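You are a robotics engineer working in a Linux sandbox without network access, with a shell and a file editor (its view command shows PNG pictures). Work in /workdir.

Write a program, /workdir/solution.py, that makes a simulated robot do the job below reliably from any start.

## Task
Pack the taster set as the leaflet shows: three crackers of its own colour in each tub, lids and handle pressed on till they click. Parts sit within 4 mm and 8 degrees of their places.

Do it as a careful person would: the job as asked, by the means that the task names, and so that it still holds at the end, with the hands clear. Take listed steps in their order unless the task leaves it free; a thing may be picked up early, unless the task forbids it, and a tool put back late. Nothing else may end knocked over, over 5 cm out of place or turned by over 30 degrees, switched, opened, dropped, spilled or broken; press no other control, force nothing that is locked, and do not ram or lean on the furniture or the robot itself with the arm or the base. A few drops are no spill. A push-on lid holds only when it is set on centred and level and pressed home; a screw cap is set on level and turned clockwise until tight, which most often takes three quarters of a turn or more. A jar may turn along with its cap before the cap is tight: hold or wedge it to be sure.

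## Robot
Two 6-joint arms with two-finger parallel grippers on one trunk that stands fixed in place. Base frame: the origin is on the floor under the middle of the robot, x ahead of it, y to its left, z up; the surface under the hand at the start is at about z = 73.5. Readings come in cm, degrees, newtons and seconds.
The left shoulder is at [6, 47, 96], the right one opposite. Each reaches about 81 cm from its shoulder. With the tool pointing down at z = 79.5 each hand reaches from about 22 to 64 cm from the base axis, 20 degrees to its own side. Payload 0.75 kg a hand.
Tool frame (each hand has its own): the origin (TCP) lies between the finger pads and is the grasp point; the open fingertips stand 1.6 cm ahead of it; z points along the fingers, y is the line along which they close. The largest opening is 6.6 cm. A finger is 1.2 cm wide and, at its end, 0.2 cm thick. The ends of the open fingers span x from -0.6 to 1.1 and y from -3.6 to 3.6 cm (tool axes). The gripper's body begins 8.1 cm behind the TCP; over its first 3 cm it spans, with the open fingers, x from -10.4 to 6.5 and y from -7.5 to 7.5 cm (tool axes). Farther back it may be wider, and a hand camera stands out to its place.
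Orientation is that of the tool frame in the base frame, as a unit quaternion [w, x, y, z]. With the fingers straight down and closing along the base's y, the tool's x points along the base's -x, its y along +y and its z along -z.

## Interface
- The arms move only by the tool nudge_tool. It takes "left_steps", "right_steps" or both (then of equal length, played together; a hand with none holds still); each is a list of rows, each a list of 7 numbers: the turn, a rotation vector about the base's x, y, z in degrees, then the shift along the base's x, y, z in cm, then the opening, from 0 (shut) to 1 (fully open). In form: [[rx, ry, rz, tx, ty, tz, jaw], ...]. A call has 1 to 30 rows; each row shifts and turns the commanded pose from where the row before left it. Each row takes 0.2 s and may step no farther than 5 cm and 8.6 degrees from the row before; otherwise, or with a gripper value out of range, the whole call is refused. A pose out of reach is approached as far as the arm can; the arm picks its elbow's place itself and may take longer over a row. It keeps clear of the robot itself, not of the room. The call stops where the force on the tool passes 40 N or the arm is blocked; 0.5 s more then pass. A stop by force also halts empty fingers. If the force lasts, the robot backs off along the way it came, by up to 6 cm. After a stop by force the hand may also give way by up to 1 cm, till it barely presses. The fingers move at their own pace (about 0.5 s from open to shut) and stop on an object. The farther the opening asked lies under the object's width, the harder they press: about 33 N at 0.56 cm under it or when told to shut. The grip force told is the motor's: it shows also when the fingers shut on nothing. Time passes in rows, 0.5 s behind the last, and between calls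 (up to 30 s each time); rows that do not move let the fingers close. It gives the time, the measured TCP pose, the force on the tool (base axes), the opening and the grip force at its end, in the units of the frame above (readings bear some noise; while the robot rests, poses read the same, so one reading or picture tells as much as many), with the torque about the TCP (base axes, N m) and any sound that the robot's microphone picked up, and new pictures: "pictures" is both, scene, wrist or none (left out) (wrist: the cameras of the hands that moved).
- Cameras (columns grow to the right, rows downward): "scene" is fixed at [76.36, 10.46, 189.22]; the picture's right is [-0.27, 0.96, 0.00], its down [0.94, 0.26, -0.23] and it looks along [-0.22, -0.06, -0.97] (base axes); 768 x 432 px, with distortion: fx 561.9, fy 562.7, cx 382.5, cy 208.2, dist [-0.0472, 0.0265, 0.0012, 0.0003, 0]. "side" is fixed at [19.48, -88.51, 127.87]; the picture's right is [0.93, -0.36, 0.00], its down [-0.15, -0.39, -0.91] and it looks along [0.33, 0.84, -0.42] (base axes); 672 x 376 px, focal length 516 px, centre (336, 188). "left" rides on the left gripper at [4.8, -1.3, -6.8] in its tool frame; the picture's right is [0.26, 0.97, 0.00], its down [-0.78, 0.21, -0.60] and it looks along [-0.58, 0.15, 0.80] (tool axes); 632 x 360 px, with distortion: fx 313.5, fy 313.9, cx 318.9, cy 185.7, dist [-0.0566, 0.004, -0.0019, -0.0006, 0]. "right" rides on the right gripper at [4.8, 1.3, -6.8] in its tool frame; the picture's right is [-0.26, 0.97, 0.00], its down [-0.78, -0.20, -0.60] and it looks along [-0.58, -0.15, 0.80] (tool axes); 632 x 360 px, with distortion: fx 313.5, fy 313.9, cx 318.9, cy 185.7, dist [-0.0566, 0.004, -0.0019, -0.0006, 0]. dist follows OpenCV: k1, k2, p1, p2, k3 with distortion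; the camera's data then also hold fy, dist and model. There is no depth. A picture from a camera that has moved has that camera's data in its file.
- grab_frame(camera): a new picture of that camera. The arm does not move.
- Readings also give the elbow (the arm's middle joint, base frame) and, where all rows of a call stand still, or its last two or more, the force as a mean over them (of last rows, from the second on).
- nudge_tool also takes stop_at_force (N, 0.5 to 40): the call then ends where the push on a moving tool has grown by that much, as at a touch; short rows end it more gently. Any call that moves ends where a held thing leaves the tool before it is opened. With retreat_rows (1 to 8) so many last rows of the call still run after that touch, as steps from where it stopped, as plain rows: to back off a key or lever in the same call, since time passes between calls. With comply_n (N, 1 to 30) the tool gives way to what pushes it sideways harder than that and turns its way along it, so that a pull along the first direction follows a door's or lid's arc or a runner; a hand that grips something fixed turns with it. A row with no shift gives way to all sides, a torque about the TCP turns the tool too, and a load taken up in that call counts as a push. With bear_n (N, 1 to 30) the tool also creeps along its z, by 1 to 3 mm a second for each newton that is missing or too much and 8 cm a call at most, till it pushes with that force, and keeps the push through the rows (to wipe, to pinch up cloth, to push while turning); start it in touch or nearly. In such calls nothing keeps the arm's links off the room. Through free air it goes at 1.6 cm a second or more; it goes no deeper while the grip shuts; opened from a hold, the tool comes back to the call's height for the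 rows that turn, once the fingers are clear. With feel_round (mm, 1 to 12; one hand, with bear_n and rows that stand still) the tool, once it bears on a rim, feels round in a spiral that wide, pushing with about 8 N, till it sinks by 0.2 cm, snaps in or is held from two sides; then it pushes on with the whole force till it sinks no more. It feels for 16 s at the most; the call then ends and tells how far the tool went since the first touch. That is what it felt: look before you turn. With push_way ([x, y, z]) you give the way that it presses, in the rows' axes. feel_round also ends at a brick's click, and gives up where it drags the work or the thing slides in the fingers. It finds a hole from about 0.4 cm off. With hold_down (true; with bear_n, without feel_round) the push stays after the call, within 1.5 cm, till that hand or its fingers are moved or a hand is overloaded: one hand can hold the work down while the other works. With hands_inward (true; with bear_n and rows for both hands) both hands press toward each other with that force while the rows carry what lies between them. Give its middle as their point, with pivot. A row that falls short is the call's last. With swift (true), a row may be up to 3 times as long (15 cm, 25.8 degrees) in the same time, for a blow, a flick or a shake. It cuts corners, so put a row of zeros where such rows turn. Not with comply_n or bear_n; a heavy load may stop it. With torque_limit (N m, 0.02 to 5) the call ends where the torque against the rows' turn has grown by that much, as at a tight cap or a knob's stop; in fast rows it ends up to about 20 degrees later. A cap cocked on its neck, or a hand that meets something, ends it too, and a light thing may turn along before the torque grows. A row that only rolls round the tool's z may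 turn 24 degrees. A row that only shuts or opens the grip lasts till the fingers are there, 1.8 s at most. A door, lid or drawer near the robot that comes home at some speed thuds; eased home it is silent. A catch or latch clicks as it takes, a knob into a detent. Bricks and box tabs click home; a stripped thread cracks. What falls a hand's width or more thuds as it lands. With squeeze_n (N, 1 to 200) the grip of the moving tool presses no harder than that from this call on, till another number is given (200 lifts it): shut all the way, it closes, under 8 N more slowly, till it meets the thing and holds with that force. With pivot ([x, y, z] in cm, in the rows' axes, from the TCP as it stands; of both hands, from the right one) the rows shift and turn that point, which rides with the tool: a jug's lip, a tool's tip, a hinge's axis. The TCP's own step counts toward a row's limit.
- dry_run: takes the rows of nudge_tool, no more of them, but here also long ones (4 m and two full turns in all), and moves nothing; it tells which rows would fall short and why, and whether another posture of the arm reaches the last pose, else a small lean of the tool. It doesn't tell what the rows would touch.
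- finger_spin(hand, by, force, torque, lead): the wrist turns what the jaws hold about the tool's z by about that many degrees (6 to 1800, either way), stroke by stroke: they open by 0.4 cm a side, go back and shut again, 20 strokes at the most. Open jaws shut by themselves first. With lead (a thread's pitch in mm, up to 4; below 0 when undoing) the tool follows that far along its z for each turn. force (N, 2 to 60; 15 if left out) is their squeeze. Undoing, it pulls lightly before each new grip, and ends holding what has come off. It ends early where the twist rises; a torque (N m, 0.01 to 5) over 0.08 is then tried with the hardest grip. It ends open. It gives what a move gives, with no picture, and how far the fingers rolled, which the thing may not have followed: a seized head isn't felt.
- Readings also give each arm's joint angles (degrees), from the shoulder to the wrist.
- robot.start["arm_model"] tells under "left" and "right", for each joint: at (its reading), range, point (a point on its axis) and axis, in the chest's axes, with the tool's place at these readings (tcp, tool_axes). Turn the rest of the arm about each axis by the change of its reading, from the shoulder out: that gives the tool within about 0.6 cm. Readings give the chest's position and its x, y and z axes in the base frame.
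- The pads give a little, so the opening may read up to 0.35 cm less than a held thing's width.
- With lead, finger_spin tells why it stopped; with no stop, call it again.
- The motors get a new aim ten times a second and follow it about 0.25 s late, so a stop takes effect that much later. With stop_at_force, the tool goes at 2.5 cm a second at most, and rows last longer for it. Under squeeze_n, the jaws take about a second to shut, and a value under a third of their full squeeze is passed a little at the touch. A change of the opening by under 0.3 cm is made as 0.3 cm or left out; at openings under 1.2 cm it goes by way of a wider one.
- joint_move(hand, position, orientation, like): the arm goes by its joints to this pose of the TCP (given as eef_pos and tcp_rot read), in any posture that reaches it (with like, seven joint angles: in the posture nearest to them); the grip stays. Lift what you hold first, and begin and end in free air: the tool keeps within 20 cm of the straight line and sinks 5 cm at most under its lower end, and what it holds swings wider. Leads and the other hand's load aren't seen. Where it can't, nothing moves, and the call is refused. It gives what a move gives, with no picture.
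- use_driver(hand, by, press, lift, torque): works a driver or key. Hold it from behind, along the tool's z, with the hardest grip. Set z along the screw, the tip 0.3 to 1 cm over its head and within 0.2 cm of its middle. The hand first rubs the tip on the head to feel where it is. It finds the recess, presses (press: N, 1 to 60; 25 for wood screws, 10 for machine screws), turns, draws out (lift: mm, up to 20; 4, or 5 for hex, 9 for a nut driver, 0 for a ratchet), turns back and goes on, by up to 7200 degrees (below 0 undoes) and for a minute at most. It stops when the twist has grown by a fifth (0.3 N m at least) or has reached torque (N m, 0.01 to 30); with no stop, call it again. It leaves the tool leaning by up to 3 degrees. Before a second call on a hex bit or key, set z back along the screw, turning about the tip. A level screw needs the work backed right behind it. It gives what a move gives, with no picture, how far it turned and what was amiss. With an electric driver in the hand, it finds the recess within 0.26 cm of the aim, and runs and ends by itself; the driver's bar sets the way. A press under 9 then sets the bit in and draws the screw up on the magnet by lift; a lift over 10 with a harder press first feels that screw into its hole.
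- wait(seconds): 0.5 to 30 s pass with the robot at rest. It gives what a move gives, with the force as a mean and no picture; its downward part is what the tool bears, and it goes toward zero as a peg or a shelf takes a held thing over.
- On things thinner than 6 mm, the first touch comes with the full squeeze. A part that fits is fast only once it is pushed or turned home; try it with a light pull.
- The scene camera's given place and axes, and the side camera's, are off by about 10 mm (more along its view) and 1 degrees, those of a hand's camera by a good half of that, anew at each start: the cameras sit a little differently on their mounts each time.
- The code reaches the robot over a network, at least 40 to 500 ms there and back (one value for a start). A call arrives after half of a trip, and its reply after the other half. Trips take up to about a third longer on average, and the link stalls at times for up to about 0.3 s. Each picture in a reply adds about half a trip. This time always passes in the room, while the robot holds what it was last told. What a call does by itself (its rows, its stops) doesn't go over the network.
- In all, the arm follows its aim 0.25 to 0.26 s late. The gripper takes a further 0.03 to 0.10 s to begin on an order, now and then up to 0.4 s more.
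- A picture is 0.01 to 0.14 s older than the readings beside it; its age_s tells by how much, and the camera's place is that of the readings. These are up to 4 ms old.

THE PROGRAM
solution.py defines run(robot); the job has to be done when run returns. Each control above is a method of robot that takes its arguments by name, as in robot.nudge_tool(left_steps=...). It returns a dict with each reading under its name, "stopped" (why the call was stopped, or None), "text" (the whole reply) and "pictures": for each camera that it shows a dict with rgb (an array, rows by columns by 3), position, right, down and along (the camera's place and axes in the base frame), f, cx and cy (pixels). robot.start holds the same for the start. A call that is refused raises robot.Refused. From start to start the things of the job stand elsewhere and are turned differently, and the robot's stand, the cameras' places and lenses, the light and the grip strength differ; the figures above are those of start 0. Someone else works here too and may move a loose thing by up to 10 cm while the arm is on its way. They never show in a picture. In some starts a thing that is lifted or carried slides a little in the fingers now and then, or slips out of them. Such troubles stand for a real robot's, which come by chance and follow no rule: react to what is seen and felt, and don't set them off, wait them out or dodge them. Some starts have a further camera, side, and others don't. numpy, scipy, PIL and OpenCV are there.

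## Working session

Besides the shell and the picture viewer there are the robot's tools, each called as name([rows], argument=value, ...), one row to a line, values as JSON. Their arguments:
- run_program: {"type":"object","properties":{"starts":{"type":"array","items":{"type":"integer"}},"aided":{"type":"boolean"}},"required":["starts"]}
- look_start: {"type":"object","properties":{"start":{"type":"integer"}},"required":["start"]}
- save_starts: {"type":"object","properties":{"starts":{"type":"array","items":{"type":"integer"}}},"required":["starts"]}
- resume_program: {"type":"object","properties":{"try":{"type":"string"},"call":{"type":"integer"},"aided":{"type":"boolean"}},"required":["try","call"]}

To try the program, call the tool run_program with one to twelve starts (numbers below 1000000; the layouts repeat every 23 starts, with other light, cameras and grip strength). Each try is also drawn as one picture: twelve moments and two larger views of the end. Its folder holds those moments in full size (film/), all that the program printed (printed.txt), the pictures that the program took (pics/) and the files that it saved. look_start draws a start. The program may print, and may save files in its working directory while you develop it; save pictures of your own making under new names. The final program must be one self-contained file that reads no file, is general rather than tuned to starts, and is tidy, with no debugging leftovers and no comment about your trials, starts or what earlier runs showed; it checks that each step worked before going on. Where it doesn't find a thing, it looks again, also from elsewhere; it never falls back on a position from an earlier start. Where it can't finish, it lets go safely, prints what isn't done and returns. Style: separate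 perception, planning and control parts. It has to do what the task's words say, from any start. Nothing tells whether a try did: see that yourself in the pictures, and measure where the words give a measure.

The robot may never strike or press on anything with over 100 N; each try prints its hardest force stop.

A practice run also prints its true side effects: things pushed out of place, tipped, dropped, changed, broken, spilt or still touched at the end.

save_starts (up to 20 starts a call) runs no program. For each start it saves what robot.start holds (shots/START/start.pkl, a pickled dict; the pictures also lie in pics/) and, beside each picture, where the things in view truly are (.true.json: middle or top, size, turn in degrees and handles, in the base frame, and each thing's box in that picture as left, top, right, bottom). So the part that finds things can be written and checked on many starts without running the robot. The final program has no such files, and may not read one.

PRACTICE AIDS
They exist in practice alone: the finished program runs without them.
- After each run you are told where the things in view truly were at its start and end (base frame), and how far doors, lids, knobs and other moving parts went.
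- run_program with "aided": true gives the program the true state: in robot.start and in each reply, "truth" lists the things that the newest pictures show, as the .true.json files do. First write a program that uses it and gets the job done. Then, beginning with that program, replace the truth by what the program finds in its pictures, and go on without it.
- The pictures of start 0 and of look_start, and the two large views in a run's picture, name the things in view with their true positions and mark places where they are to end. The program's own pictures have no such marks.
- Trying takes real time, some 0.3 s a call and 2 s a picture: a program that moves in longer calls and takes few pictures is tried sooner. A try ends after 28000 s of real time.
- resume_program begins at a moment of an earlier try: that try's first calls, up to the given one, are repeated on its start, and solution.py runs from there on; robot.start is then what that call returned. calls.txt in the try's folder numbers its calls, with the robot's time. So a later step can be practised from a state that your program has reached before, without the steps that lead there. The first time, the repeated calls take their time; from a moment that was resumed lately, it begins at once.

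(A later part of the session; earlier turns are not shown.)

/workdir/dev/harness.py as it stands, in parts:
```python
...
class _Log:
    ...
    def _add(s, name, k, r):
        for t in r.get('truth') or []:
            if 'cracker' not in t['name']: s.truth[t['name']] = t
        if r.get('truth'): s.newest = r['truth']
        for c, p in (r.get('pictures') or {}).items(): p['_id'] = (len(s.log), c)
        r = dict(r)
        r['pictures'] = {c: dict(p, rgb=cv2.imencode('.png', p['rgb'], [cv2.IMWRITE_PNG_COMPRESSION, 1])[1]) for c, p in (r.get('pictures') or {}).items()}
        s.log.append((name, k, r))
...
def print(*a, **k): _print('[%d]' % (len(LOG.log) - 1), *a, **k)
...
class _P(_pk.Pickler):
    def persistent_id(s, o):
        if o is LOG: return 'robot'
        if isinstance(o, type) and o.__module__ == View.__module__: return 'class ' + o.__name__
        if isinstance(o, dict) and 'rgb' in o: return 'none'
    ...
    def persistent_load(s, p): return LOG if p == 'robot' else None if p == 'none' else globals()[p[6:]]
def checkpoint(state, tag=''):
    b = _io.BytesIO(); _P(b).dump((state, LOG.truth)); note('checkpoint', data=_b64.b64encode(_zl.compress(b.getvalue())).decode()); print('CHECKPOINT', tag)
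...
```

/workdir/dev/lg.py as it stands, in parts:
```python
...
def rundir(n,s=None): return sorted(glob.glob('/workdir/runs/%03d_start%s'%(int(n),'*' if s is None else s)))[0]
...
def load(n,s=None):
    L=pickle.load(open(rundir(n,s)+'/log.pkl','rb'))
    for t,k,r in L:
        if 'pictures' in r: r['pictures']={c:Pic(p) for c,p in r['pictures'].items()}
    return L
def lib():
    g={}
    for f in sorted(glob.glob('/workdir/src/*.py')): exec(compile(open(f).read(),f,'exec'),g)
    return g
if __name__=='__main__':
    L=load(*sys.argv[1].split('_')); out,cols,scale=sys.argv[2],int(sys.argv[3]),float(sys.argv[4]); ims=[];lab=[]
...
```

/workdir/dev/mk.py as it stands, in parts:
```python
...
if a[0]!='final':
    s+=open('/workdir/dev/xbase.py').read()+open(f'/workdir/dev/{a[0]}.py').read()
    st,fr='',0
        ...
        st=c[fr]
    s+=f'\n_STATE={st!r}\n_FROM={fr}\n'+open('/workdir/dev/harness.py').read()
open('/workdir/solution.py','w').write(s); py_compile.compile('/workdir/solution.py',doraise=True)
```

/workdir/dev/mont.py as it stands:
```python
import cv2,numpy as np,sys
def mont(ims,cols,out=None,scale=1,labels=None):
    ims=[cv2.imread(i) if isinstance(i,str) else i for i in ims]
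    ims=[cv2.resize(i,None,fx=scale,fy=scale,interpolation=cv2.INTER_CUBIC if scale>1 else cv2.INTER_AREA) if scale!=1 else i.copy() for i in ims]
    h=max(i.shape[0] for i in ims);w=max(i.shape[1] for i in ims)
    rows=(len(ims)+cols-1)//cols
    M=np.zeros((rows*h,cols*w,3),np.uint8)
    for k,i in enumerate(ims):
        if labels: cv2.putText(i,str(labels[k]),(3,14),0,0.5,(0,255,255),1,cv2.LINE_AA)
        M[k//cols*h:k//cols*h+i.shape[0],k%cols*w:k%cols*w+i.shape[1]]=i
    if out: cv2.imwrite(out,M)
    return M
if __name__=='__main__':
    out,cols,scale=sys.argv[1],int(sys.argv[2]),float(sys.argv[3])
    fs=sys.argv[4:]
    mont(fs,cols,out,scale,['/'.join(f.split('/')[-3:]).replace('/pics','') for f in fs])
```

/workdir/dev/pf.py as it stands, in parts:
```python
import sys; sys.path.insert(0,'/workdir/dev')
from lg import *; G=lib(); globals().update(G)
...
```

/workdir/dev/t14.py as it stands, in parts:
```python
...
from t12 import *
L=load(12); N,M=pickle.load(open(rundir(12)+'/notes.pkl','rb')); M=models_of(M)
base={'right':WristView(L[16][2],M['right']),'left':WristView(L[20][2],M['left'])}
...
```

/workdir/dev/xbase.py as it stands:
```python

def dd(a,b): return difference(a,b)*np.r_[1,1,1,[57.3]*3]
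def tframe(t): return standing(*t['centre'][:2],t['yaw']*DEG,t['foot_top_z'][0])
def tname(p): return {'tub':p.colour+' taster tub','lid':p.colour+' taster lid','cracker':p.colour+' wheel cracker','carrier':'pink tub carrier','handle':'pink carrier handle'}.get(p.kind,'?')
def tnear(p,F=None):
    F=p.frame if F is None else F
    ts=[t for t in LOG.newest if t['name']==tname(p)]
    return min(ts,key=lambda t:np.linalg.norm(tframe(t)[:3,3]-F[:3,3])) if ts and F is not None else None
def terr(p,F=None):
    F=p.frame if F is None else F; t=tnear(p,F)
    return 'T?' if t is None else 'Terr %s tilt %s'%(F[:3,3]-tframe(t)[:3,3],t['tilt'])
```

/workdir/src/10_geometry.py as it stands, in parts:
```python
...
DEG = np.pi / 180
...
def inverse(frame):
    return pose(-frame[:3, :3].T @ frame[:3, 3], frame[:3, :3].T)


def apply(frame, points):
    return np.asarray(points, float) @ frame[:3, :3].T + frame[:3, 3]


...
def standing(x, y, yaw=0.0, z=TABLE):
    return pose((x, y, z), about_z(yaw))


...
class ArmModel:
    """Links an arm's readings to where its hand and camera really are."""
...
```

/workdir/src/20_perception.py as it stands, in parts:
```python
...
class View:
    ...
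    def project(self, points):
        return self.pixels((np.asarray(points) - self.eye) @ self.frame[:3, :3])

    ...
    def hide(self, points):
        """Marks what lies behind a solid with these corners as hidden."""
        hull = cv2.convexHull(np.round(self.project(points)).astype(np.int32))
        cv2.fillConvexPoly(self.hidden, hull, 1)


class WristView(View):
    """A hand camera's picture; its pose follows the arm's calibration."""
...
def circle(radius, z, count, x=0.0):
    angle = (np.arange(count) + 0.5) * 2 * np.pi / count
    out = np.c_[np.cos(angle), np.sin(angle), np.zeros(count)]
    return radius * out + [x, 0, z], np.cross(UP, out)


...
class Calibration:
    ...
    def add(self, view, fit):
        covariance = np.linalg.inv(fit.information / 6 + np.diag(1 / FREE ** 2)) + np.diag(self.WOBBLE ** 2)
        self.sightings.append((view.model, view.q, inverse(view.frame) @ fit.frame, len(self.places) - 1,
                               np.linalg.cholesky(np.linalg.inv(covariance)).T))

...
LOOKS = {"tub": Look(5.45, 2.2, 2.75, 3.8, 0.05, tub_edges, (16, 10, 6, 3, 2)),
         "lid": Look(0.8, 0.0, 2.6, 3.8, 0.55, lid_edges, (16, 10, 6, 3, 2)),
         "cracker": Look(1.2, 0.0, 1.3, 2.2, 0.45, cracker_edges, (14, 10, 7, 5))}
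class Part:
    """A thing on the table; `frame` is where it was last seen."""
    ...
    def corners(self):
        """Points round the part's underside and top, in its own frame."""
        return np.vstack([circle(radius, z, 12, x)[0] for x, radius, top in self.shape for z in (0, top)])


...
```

run_program(starts=[1], aided=true)

```text
start 1: the program ran to its end; ended at 378 s after 175 calls; force stops 0; side effects: tt green is still touched; picture: runs/019_start1/film.png
truly, at the start (base frame, cm): pink tub carrier middle [44.7, 6.6, 74.7], turned -6.0 degrees; green taster tub middle [71.8, -32.3, 77.1], turned -70.0 degrees; green wheel cracker middle [52.6, 35.9, 74.7], turned -120.0 degrees; green wheel cracker middle [60.8, 25.9, 74.7], turned 152.0 degrees; green wheel cracker middle [61.9, 43.7, 74.7], turned -76.0 degrees; orange taster tub middle [47.3, -19.3, 77.1], turned 60.0 degrees; orange wheel cracker middle [55.6, 24.8, 74.7], turned -84.0 degrees; orange wheel cracker middle [56.7, 42.5, 74.7], turned 98.0 degrees; orange wheel cracker middle [64.7, 32.9, 74.7], turned 82.0 degrees; red taster tub middle [57.4, -24.8, 77.1], turned 146.0 degrees; red wheel cracker middle [51.3, 40.8, 74.7], turned 96.0 degrees; red wheel cracker middle [59.3, 31.7, 74.7], turned -2.0 degrees; red wheel cracker middle [63.2, 38.0, 74.7], turned -175.0 degrees; green taster lid middle [57.3, -41.8, 74.1], turned -29.0 degrees; orange taster lid middle [66.6, -21.1, 74.1], turned -121.0 degrees; red taster lid middle [54.9, -6.4, 74.1], turned 90.0 degrees
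truly, at the end (base frame, cm): pink tub carrier middle [28.4, 3.3, 74.7], turned -90.0 degrees; green taster tub middle [28.5, 10.5, 77.8], turned -35.0 degrees; green wheel cracker middle [28.1, 10.2, 75.4], turned 70.0 degrees; green wheel cracker middle [28.3, 10.7, 84.5], turned 115.0 degrees; green wheel cracker middle [61.9, 43.7, 74.7], turned -76.0 degrees; orange taster tub middle [28.4, 3.5, 77.8], turned 92.0 degrees; orange wheel cracker middle [55.6, 24.8, 74.7], turned -84.0 degrees; orange wheel cracker middle [28.5, 3.6, 75.4], turned 41.0 degrees; orange wheel cracker middle [64.7, 32.9, 74.7], turned 82.0 degrees; red taster tub middle [28.5, -3.8, 77.8], turned -172.0 degrees; red wheel cracker middle [51.3, 40.8, 74.7], turned 96.0 degrees; red wheel cracker middle [59.3, 31.7, 74.7], turned -2.0 degrees; red wheel cracker middle [28.7, -3.8, 75.4], turned 152.0 degrees; green taster lid middle [57.3, -41.8, 74.1], turned -29.0 degrees; orange taster lid middle [66.6, -21.1, 74.1], turned -121.0 degrees; red taster lid middle [54.9, -6.4, 74.1], turned 90.0 degrees
9  0.  ] tilt 0
[139]   find orange cracker [ 0.03 -0.   -0.  ] (30 0.81) Terr [ 0.17 -0.09 -0.  ] tilt 0
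[143]   grip 2.87 3.3 at [ 0.21 -0.04  0.01  0.11 -0.52  0.04]
[144]   held [ 0.07  0.   -0.    0.53 -0.95  0.08] (20 0.87) Terr [0.09 0.06 0.27] tilt 2
[144]   seated orange tub [ 0.18  0.11  0.09  0.41 -0.02 -0.  ] True (60 0.76) Terr [0.11 0.02 0.09] tilt 0
[146]   arrive 2 [ 0.01 -0.01 -0.04] [ 0.46  0.14 -0.01]
[147]   let go orange cracker [28.67  3.28 80.72] F [0.7, -1.1, 4.7] w 2.87
[150]   seated orange tub [ 0.1   0.17  0.17 -0.51 -0.47 -0.  ] True (100 0.67) Terr [ 0.23 -0.13  0.17] tilt 0
[150]   IN [('otu', [-0.2, 0.0, 4.3], 0), ('ocr', [-0.3, 0.1, 1.9], 0)]
[150] CHECKPOINT red cracker
[150]   plan left cost 0.3 lean 12 az -24>0
[151]   find red cracker [ 0.04  0.04 -0.  ] (34 0.97) Terr [ 0.18 -0.03 -0.01] tilt 0
[154]   find red cracker [ 0.04 -0.05  0.  ] (32 0.86) Terr [ 0.22 -0.09 -0.01] tilt 0
[157]   grip 2.89 4.7 at [-0.04  0.1   0.05  0.12  0.25 -0.11]
[158]   held [-0.02 -0.08  0.01 -0.96 -0.24  0.15] (18 0.90) Terr [ 0.02 -0.05  0.27] tilt 2
[158]   seated red tub [0.12 0.15 0.07 0.5  0.49 0.  ] True (66 0.73) Terr [ 0.13 -0.08  0.07] tilt 0
[160]   arrive 2 [-0.05 -0.01  0.  ] [-0.04 -0.09 -0.16]
[161]   let go red cracker [28.67 -3.98 80.71] F [0.3, -1.4, 4.3] w 2.89
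[164]   seated red tub [ 0.29 -0.1   0.32 -1.06 -0.61 -0.  ] True (119 0.72) Terr [ 0.3  -0.33  0.32] tilt 0
[164]   IN [('rtu', [-0.1, 0.1, 4.3], 0), ('rcr', [-0.1, 0.3, 1.9], 0)]
[164] CHECKPOINT green cracker
[164]   plan left cost 0.3 lean 12 az -0>-0
[165]   find green cracker [-0.06 -0.18 -0.  ] (29 0.97) Terr [ 0.15 -0.15 -0.  ] tilt 0
[169]   find green cracker [ 0.03 -0.07 -0.  ] (20 1.00) Terr [ 0.18 -0.21 -0.01] tilt 0
[172]   grip 2.91 4.0 at [-0.24  0.07 -0.08 -0.02 -0.   -0.04]
[173]   held None (13 0.81) Terr [0.11 0.01 0.02] tilt 1
[173] Packing the green cracker: the green cracker is not to be seen in the hand.
[173] Packing the green cracker: there is no room to put the green cracker down.
[173] Packing the green cracker: there is no room to put the green cracker down.
[173] Packing the green cracker: there is no room to put the green cracker down.
[173] NOT DONE the green cracker could not be packed
[174]   IN [('gtu', [0.0, 0.1, 4.3], 0), ('gcr', [0.3, -0.3, 1.9], 180), ('gcr', [-0.2, -0.1, 11.0], 1), ('otu', [-0.2, 0.0, 4.3], 0), ('ocr', [-0.3, 0.1, 1.9], 0), ('rtu', [-0.1, 0.1, 4.3], 0), ('rcr', [-0.1, 0.3, 1.9], 0)]
[175] real s 372 cpu 21
```

```bash
cd /workdir; cat runs/019_start1/printed.txt | head -120
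```

```text
[4]   carrier [-0.01  2.44 -0.38  0.19  1.03  3.89] (337 0.96) Terr [ 0.09  0.64 -0.38] tilt 0
[5]   carrier [-0.06  0.09  0.33 -0.25 -0.31  0.18] (426 0.97) Terr [0.65 0.5  0.33] tilt 0
[6]   carrier [-0.02  0.1  -0.3   0.71 -0.13 -0.  ] (316 0.95) Terr [ 0.46  0.09 -0.3 ] tilt 0
[7]   carrier [-0.1  -0.03  0.13 -0.14  0.44  0.1 ] (414 0.95) Terr [ 0.19 -0.11  0.13] tilt 0
[8]   carrier [ 0.05  0.02 -0.03  0.2  -0.01  0.07] (286 0.93) Terr [ 0.35 -0.13 -0.03] tilt 0
[8] calibrated left [ 0.02 -0.21  0.06  0.07 -0.87  2.39] [ 0.    0.    0.02 -0.2   0.1   0.  ] res [0.5 1.2 1.2 1.5 0.4]
[14]   carrier [ 0.22  0.2  -0.3  -2.26 -2.78  2.96] (384 0.99) Terr [ 0.52  0.05 -0.3 ] tilt 0
[15]   carrier [ 0.01  0.05  0.02 -0.51 -0.38 -0.18] (359 0.99) Terr [ 0.35 -0.02  0.02] tilt 0
[16]   carrier [-0.02 -0.08 -0.21 -0.29 -0.17 -0.3 ] (397 0.98) Terr [ 0.44 -0.03 -0.21] tilt 0
[17]   carrier [ 0.01  0.02 -0.04 -0.44 -0.38 -0.11] (385 0.97) Terr [ 0.35 -0.05 -0.04] tilt 0
[18]   carrier [ 0.02  0.02 -0.08 -0.54 -0.31 -0.28] (368 0.98) Terr [ 0.37 -0.04 -0.08] tilt 0
[18] calibrated right [-1.22 -0.51  0.1   2.91  0.08  1.12] [ 0.   -0.    0.01 -0.05 -0.09  0.  ] res [0.5 1.3 1.2 1.5 0.4 1.2 1.6 1.7 1.2 1.4]
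[24] stock green tub ([72.0, -32.5], 0.3); orange tub ([47.5, -19.2], 0.2); red tub ([57.6, -24.9], 0.2); green cracker ([61.2, 26.0], 0.4); orange cracker ([55.9, 24.8], 0.3); red cracker ([59.4, 31.9], 0.3); green cracker ([52.7, 36.0], 0.2); orange cracker ([56.9, 42.6], 0.2); red cracker ([51.4, 40.9], 0.2); green cracker ([62.1, 43.8], 0.2); orange cracker ([64.8, 33.0], 0.1); red cracker ([63.4, 38.1], 0.2); green lid ([57.3, -41.9], 0.1); orange lid ([67.0, -21.3], 0.4); red lid ([55.2, -6.5], 0.3) stand (array([66. ,  1.2]), 96)
[24] CHECKPOINT ready
[24]   plan left cost 0.4 lean 5 az 30>-37
[26]   carrier [-0.02  0.01  0.12 -0.34  0.18  0.04] (262 0.89) Terr [ 0.32 -0.06  0.12] tilt 0
[29]   carrier [-0.01  0.03  0.14 -0.36  0.14 -0.1 ] (240 0.89) Terr [ 0.32 -0.03  0.14] tilt 0
[32]   grip 5.66 22.2 at [-0.04 -0.   -0.07 -0.1  -0.05  0.12]
[35]   let go pink carrier [28.84  3.27 73.61] F [0.9, -0.7, 3.4] w 5.66
[37]   carrier [-0.33  0.29  0.1  -0.28  0.36  0.2 ] (406 0.94) Terr [ 0.28 -0.02  0.1 ] tilt 0
[38]   carrier [ 0.04  0.02  0.11 -0.4   0.32 -0.04] (408 0.92) Terr [0.31 0.   0.11] tilt 0
[39]   carrier [-0.01 -0.1   0.04 -0.53  0.66 -0.04] (334 0.95) Terr [ 0.38 -0.14  0.04] tilt 0
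[40]   carrier [-0.04  0.02  0.06 -0.25 -0.02 -0.09] (379 0.94) Terr [0.29 0.   0.06] tilt 0
[40] calibrated left [ 0.06 -0.11  0.13  0.09 -0.84  2.23] [ 0.   -0.   -0.02 -0.26  0.05  0.  ] res [0.7 1.2 1.6 1.8 1.  1.2 1.6 1.7 1.2 1.4 2.  2.4 1.5]
[42]   carrier [-0.05  0.14 -0.16 -0.06 -0.06 -0.34] (419 0.94) Terr [ 0.27  0.09 -0.16] tilt 0
[43]   carrier [ 0.11  0.05 -0.01 -0.33 -0.73 -0.32] (393 0.98) Terr [ 0.26 -0.04 -0.01] tilt 0
[44]   carrier [-0.04 -0.06 -0.14 -0.27  0.29 -0.1 ] (373 0.97) Terr [ 0.1  -0.1  -0.14] tilt 0
[44] calibrated right [-1.09 -1.2   0.39  2.81  0.16  1.07] [0.   0.04 0.03 0.28 0.13 0.  ] res [0.8 1.4 1.8 1.8 1.1 1.8 1.8 1.8 1.6 2.  1.9 2.6 1.4 1.5 3.2 2.6]
[44] CHECKPOINT green tub
[44]   plan right cost 2.7 lean 32 az -0>12
[45]   find green tub [-0.28  0.08  0.09] (171 0.96) Terr [-0.04 -0.08  0.56] tilt 0
[48]   find green tub [ 0.02  0.03 -0.02] (165 0.93) Terr [-0.01 -0.06  0.54] tilt 0
[51]   grip 4.75 10.0 at [-0.    0.03 -0.01 -0.05 -0.1  -0.65]
[53]   held [-0.1  -0.03  0.04  0.12 -1.11 -0.07] (104 0.95) Terr [ 0.12 -0.1   0.27] tilt 1
[53]   carrier None (22 0.29) Terr [ 0.15 -0.06  0.  ] tilt 0
[53] Packing the green tub: the carrier is not where it was.
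[60]   let go green tub [42.18  9.13 73.74] F [1.1, 0.2, 4.7] w 4.75
[76]   carrier [ 0.15  0.01 -0.02 -0.33  0.06 -0.17] (401 0.97) Terr [ 0.15 -0.09 -0.02] tilt 0
[76] stock green tub ([42.2, 9.0], 0.2); orange tub ([47.3, -19.3], 0.0); red tub ([57.4, -25.0], 0.2); green cracker ([52.7, 35.8], 0.1); orange cracker ([56.8, 42.4], 0.1); red cracker ([63.3, 37.9], 0.2); green cracker ([61.0, 25.9], 0.2); orange cracker ([64.7, 32.9], 0.0); red cracker ([51.4, 40.7], 0.1); green cracker ([62.0, 43.6], 0.2); orange cracker ([55.7, 24.7], 0.1); red cracker ([59.4, 31.8], 0.1); green lid ([57.0, -41.9], 0.3); orange lid ([66.8, -21.3], 0.2); red lid ([54.9, -6.4], 0.0) stand (array([66. ,  1.2]), 96)
[76]   plan left cost 0.0 lean 0 az 0>0
[78]   find green tub [-0.03  0.03  0.1 ] (125 0.98) Terr [ 0.12 -0.06  0.16] tilt 0
[81]   find green tub [0.02 0.03 0.01] (110 0.92) Terr [ 0.14 -0.03  0.17] tilt 0
[84]   grip 4.79 9.7 at [-0.09  0.   -0.03  0.02  0.22  0.13]
[85]   held [ 0.02  0.01 -0.04  0.19 -0.66 -0.  ] (70 0.92) Terr [0.08 0.03 0.31] tilt 1
[85]   carrier [-0.09  0.03  0.07 -0.2   0.22  0.16] (100 0.97) Terr [ 0.06 -0.06  0.07] tilt 0
[87]   arrive 2 [-0.01  0.01 -0.02] [0.35 0.24 0.11]
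[88]   let go green tub [28.5  10.4  74.42] F [-0.4, 1.6, 10.8] w 4.79
[90]   seated green tub [ 0.11 -0.13  0.1  -0.35 -0.33 -0.  ] True (80 0.89) Terr [ 0.17 -0.06  0.1 ] tilt 0
[90]   IN [('gtu', [0.1, 0.0, 4.3], 0)]
[90] CHECKPOINT orange tub
[90]   plan right cost 0.0 lean 4 az -0>0
[92]   find orange tub [-0.09 -0.06  0.33] (166 0.98) Terr [-0.11 -0.03  0.38] tilt 0
[94]   find orange tub [-0.02 -0.   -0.  ] (154 0.94) Terr [-0.13 -0.03  0.38] tilt 0
[99]   grip 4.81 9.9 at [ 0.   -0.02  0.01 -0.03 -0.38 -0.16]
[100]   held [-0.18 -0.02  0.01  0.02 -1.54  0.01] (113 0.90) Terr [0.09 0.   0.28] tilt 1
[100]   carrier [ 0.08 -0.01 -0.01 -0.05 -0.1   0.01] (76 0.96) Terr [ 0.14 -0.07 -0.01] tilt 0
[103]   arrive 3 [ 0.05 -0.05 -0.02] [-0.15  0.16 -0.  ]
[104]   let go orange tub [28.69  3.32 74.36] F [1.4, 2.7, 8.5] w 4.81
[106]   seated orange tub [ 0.17  0.05  0.11 -0.17 -0.71 -0.  ] True (148 0.91) Terr [ 0.11 -0.01  0.11] tilt 0
[106]   IN [('otu', [0.0, 0.2, 4.3], 0)]
[106] CHECKPOINT red tub
[106]   plan right cost 0.1 lean 4 az -0>0
[107]   find red tub [-0.02  0.08  0.1 ] (151 0.89) Terr [-0.05 -0.09  0.44] tilt 0
[110]   find red tub [0.01 0.02 0.01] (141 0.85) Terr [-0.04 -0.07  0.45] tilt 0
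[114]   grip 4.73 9.8 at [-0.17  0.03 -0.23 -0.1   0.19 -0.22]
[115]   held [-0.15 -0.06 -0.01  0.52 -1.72 -0.03] (100 0.82) Terr [ 0.11 -0.04  0.34] tilt 2
[115]   carrier [-0.01 -0.03 -0.03 -0.27 -0.14 -0.21] (92 0.99) Terr [ 0.13 -0.09 -0.03] tilt 0
[117]   arrive 2 [-0.07  0.04 -0.13] [ 0.22 -0.03 -0.11]
[118]   let go red tub [28.6  -3.83 74.43] F [-0.9, -1.0, 12.2] w 4.73
[120]   seated red tub [ 0.11  0.18  0.16 -0.23 -0.69 -0.  ] True (131 0.80) Terr [ 0.12 -0.04  0.16] tilt 0
[120]   IN [('rtu', [-0.1, 0.1, 4.3], 0)]
[120] CHECKPOINT green cracker
[120]   plan left cost 0.1 lean 0 az -24>0
[122]   find green cracker [0.02 0.04 0.  ] (31 1.00) Terr [ 0.12 -0.02 -0.  ] tilt 0
[125]   find green cracker [ 0.04 -0.08 -0.  ] (31 0.91) Terr [ 0.15 -0.1  -0.  ] tilt 0
[128]   grip 2.89 5.7 at [ 0.04 -0.01  0.11 -0.05 -0.16 -0.09]
[129]   held [-0.04 -0.08  0.   -1.17  0.25 -0.03] (15 0.79) Terr [-0.   -0.11  0.13] tilt 1
[129]   seated green tub [-0.03 -0.04  0.06  0.28  0.2  -0.  ] True (54 0.79) Terr [ 0.12 -0.    0.06] tilt 0
[131]   arrive 2 [-0.02  0.01  0.08] [0.35 0.11 0.12]
[132]   let go green cracker [28.51 10.41 80.72] F [1.2, -1.8, 4.5] w 2.89
[135]   seated green tub [ 0.05  0.02  0.12 -0.35 -0.17 -0.  ] True (92 0.88) Terr [ 0.1  -0.04  0.12] tilt 0
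[135]   IN [('gtu', [0.0, 0.1, 4.3], 0), ('gcr', [0.3, -0.3, 1.9], 180)]
[135] CHECKPOINT orange cracker
[135]   plan left cost 0.0 lean 0 az -0>0
[136]   find orange cracker [ 0.06 -0.01  0.01] (32 1.00) Terr [ 0.14 -0.09  0.  ] tilt 0
[139]   find orange cracker [ 0.03 -0.   -0.  ] (30 0.81) Terr [ 0.17 -0.09 -0.  ] tilt 0
[143]   grip 2.87 3.3 at [ 0.21 -0.04  0.01  0.11 -0.52  0.04]
[144]   held [ 0.07  0.   -0.    0.53 -0.95  0.08] (20 0.87) Terr [0.09 0.06 0.27] tilt 2
[144]   seated orange tub [ 0.18  0.11  0.09  0.41 -0.02 -0.  ] True (60 0.76) Terr [0.11 0.02 0.09] tilt 0
[146]   arrive 2 [ 0.01 -0.01 -0.04] [ 0.46  0.14 -0.01]
[147]   let go orange cracker [28.67  3.28 80.72] F [0.7, -1.1, 4.7] w 2.87
[150]   seated orange tub [ 0.1   0.17  0.17 -0.51 -0.47 -0.  ] True (100 0.67) Terr [ 0.23 -0.13  0.17] tilt 0
[150]   IN [('otu', [-0.2, 0.0, 4.3], 0), ('ocr', [-0.3, 0.1, 1.9], 0)]
[150] CHECKPOINT red cracker
[150]   plan left cost 0.3 lean 12 az -24>0
[151]   find red cracker [ 0.04  0.04 -0.  ] (34 0.97) Terr [ 0.18 -0.03 -0.01] tilt 0
[154]   find red cracker [ 0.04 -0.05  0.  ] (32 0.86) Terr [ 0.22 -0.09 -0.01] tilt 0
[157]   grip 2.89 4.7 at [-0.04  0.1   0.05  0.12  0.25 -0.11]
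[158]   held [-0.02 -0.08  0.01 -0.96 -0.24  0.15] (18 0.90) Terr [ 0.02 -0.05  0.27] tilt 2
[158]   seated red tub [0.12 0.15 0.07 0.5  0.49 0.  ] True (66 0.73) Terr [ 0.13 -0.08  0.07] tilt 0
[160]   arrive 2 [-0.05 -0.01  0.  ] [-0.04 -0.09 -0.16]
[161]   let go red cracker [28.67 -3.98 80.71] F [0.3, -1.4, 4.3] w 2.89
[164]   seated red tub [ 0.29 -0.1   0.32 -1.06 -0.61 -0.  ] True (119 0.72) Terr [ 0.3  -0.33  0.32] tilt 0
[164]   IN [('rtu', [-0.1, 0.1, 4.3], 0), ('rcr', [-0.1, 0.3, 1.9], 0)]
[164] CHECKPOINT green cracker
[164]   plan left cost 0.3 lean 12 az -0>-0
[165]   find green cracker [-0.06 -0.18 -0.  ] (29 0.97) Terr [ 0.15 -0.15 -0.  ] tilt 0
[169]   find green cracker [ 0.03 -0.07 -0.  ] (20 1.00) Terr [ 0.18 -0.21 -0.01] tilt 0
[172]   grip 2.91 4.0 at [-0.24  0.07 -0.08 -0.02 -0.   -0.04]
[173]   held None (13 0.81) Terr [0.11 0.01 0.02] tilt 1
[173] Packing the green cracker: the green cracker is not to be seen in the hand.
[173] Packing the green cracker: there is no room to put the green cracker down.
[173] Packing the green cracker: there is no room to put the green cracker down.
[173] Packing the green cracker: there is no room to put the green cracker down.
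[173] NOT DONE the green cracker could not be packed
[174]   IN [('gtu', [0.0, 0.1, 4.3], 0), ('gcr', [0.3, -0.3, 1.9], 180), ('gcr', [-0.2, -0.1, 11.0], 1), ('otu', [-0.2, 0.0, 4.3], 0), ('ocr', [-0.3, 0.1, 1.9], 0), ('rtu', [-0.1, 0.1, 4.3], 0), ('rcr', [-0.1, 0.3, 1.9], 0)]
[175] real s 372 cpu 21
```

```bash
cd /workdir && cat > dev/rp.py <<'E'
"""rp.py RUN[_START] [FROM]: replays the current code on a run's logged replies"""
import sys,subprocess,os; sys.path.insert(0,'/workdir/dev')
from lg import *
class End(BaseException): pass
class Fake:
    class Refused(Exception): pass
    def __init__(s,L,i): s.L=L; s.i=i; s.start=s.conv(L[i][2])
    def conv(s,r):
        r=dict(r); r['pictures']={c:dict(p,rgb=p['rgb']) for c,p in r.get('pictures',{}).items()}; return r
    def __getattr__(s,name):
        def f(**k):
            s.i+=1
            if s.i>=len(s.L): raise End('log ended')
            n,kk,r=s.L[s.i]
            if n!=name or set(k)!=set(kk): raise End(f'diverged at {s.i}: {name} {list(k)} vs {n} {list(kk)}')
            if 'refused' in r: raise s.Refused(r['refused'])
            return s.conv(r)
        return f
def build(run,fr=0,x='job'):
    s=''.join(open(f).read() for f in sorted(glob.glob('/workdir/src/*.py')))+open('/workdir/dev/xbase.py').read()+open(f'/workdir/dev/{x}.py').read()
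    st=''
    if fr:
        N=pickle.load(open(rundir(*run.split('_'))+'/notes.pkl','rb'))[0]; c={i:k['data'] for i,t,k in N if t=='checkpoint'}
        fr=max(i for i in c if i<=fr); st=c[fr]
    s+=f'\n_STATE={st!r}\n_FROM={fr}\n'+open('/workdir/dev/harness.py').read()
    open('/tmp/replay_src.py','w').write(s); g={'__name__':'sol'}; exec(compile(s,'/tmp/replay_src.py','exec'),g); return g,fr
def replay(g,run,fr):
    L=load(*run.split('_')); g['LOG']=g['_Log'](Fake(L,fr))
    try: g['_run'](g['LOG'])
    except End as e: print(e)
if __name__=='__main__':
    g,fr=build(sys.argv[1],int(sys.argv[2]) if len(sys.argv)>2 else 0); replay(g,sys.argv[1],fr)
E
cat > dev/nv.py <<'E'
"""views of a run with the calibration that they had"""
from pf import *
class Run:
    def __init__(s,run):
        run=str(run); s.name=run; s.L=load(*run.split('_')); s.N=pickle.load(open(rundir(*run.split('_'))+'/notes.pkl','rb'))[0]
        s.cal={k['id']:k for i,t,k in s.N if t=='view'}
    def notes(s,tag): return [k for i,t,k in s.N if t==tag]
    def view(s,id):
        if isinstance(id,int): id=[k for k in s.cal if k[0]==id][0]
        k=s.cal[id]; m=ArmModel(id[1]); m.offsets,m.flex,m.mount=k['offsets'],k['flex'],k['mount']; return WristView(s.L[id[0]][2],m)
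    def truth(s,id): return s.L[id[0]][2].get('truth') or []
def tframe(t): return standing(*t['centre'][:2],t['yaw']*DEG,t['foot_top_z'][0])
def tname(kind,c): return {'tub':c+' taster tub','lid':c+' taster lid','cracker':c+' wheel cracker','carrier':'pink tub carrier','handle':'pink carrier handle'}[kind]
def draw(v,items,S=1.5):
    im=np.clip(v.rgb[...,::-1],0,255).astype(np.uint8).copy(); im[v.hidden>0]=(im[v.hidden>0]*.6+[60,0,0]).astype(np.uint8); im=cv2.resize(im,None,fx=S,fy=S,interpolation=cv2.INTER_CUBIC)
    for F,outline in items:
        for e in outline(apply(inverse(F),v.eye)):
            if len(e.points):
                for p in v.project(apply(F,e.points)):
                    if abs(p).max()<3000: cv2.circle(im,tuple(np.round(((p+.5)*S-.5)*4).astype(int)),5,(255,255,0),-1,cv2.LINE_AA,2)
    return im
E
python - <<'E'
import sys; sys.path.insert(0,'/workdir/dev')
from nv import *
R=Run(19); ims=[];lab=[]
for k in R.notes('held'):
    if k['id'][0] in(53,85,129,173):
        v=R.view(k['id']); p=Part(*k['part']); F=v.tool@(k['last'] if k['found'] is None else k['found']); it=[(F,partial(LOOKS[p.kind].edges,colour=p.colour))]
        if p.kind=='tub': v.hide(apply(F,p.corners())); c=[c for c in R.notes('carrier') if c['id']==k['id']][0]; it.append((c['last'],carrier_edges))
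        else: c=[c for c in R.notes('seated') if c['id']==k['id']]; it+=[(c[0]['found'],partial(tub_edges,colour=p.colour))] if c else []
        ims.append(draw(v,it)); lab.append(str(k['id']))
for i in (135,164): ims.append(draw(R.view(i),[])); lab.append(str(i))
mont(ims,2,'v/a.png',1,lab)
import json,glob
S={}
for f in glob.glob('shots/*/pics/000_scene.true.json'):
    d=json.load(open(f))
    for t in (d if isinstance(d,list) else d.get('things',d)): S.setdefault(t['name'].split()[-1],set()).add(tuple(t['size']))
print(S)
E
```

```text
{'carrier': {(26.4, 8.4, 2.5)}, 'tub': {(5.1, 5.1, 7.2)}, 'cracker': {(3.0, 3.0, 1.6)}, 'lid': {(5.8, 5.8, 1.2)}}
```

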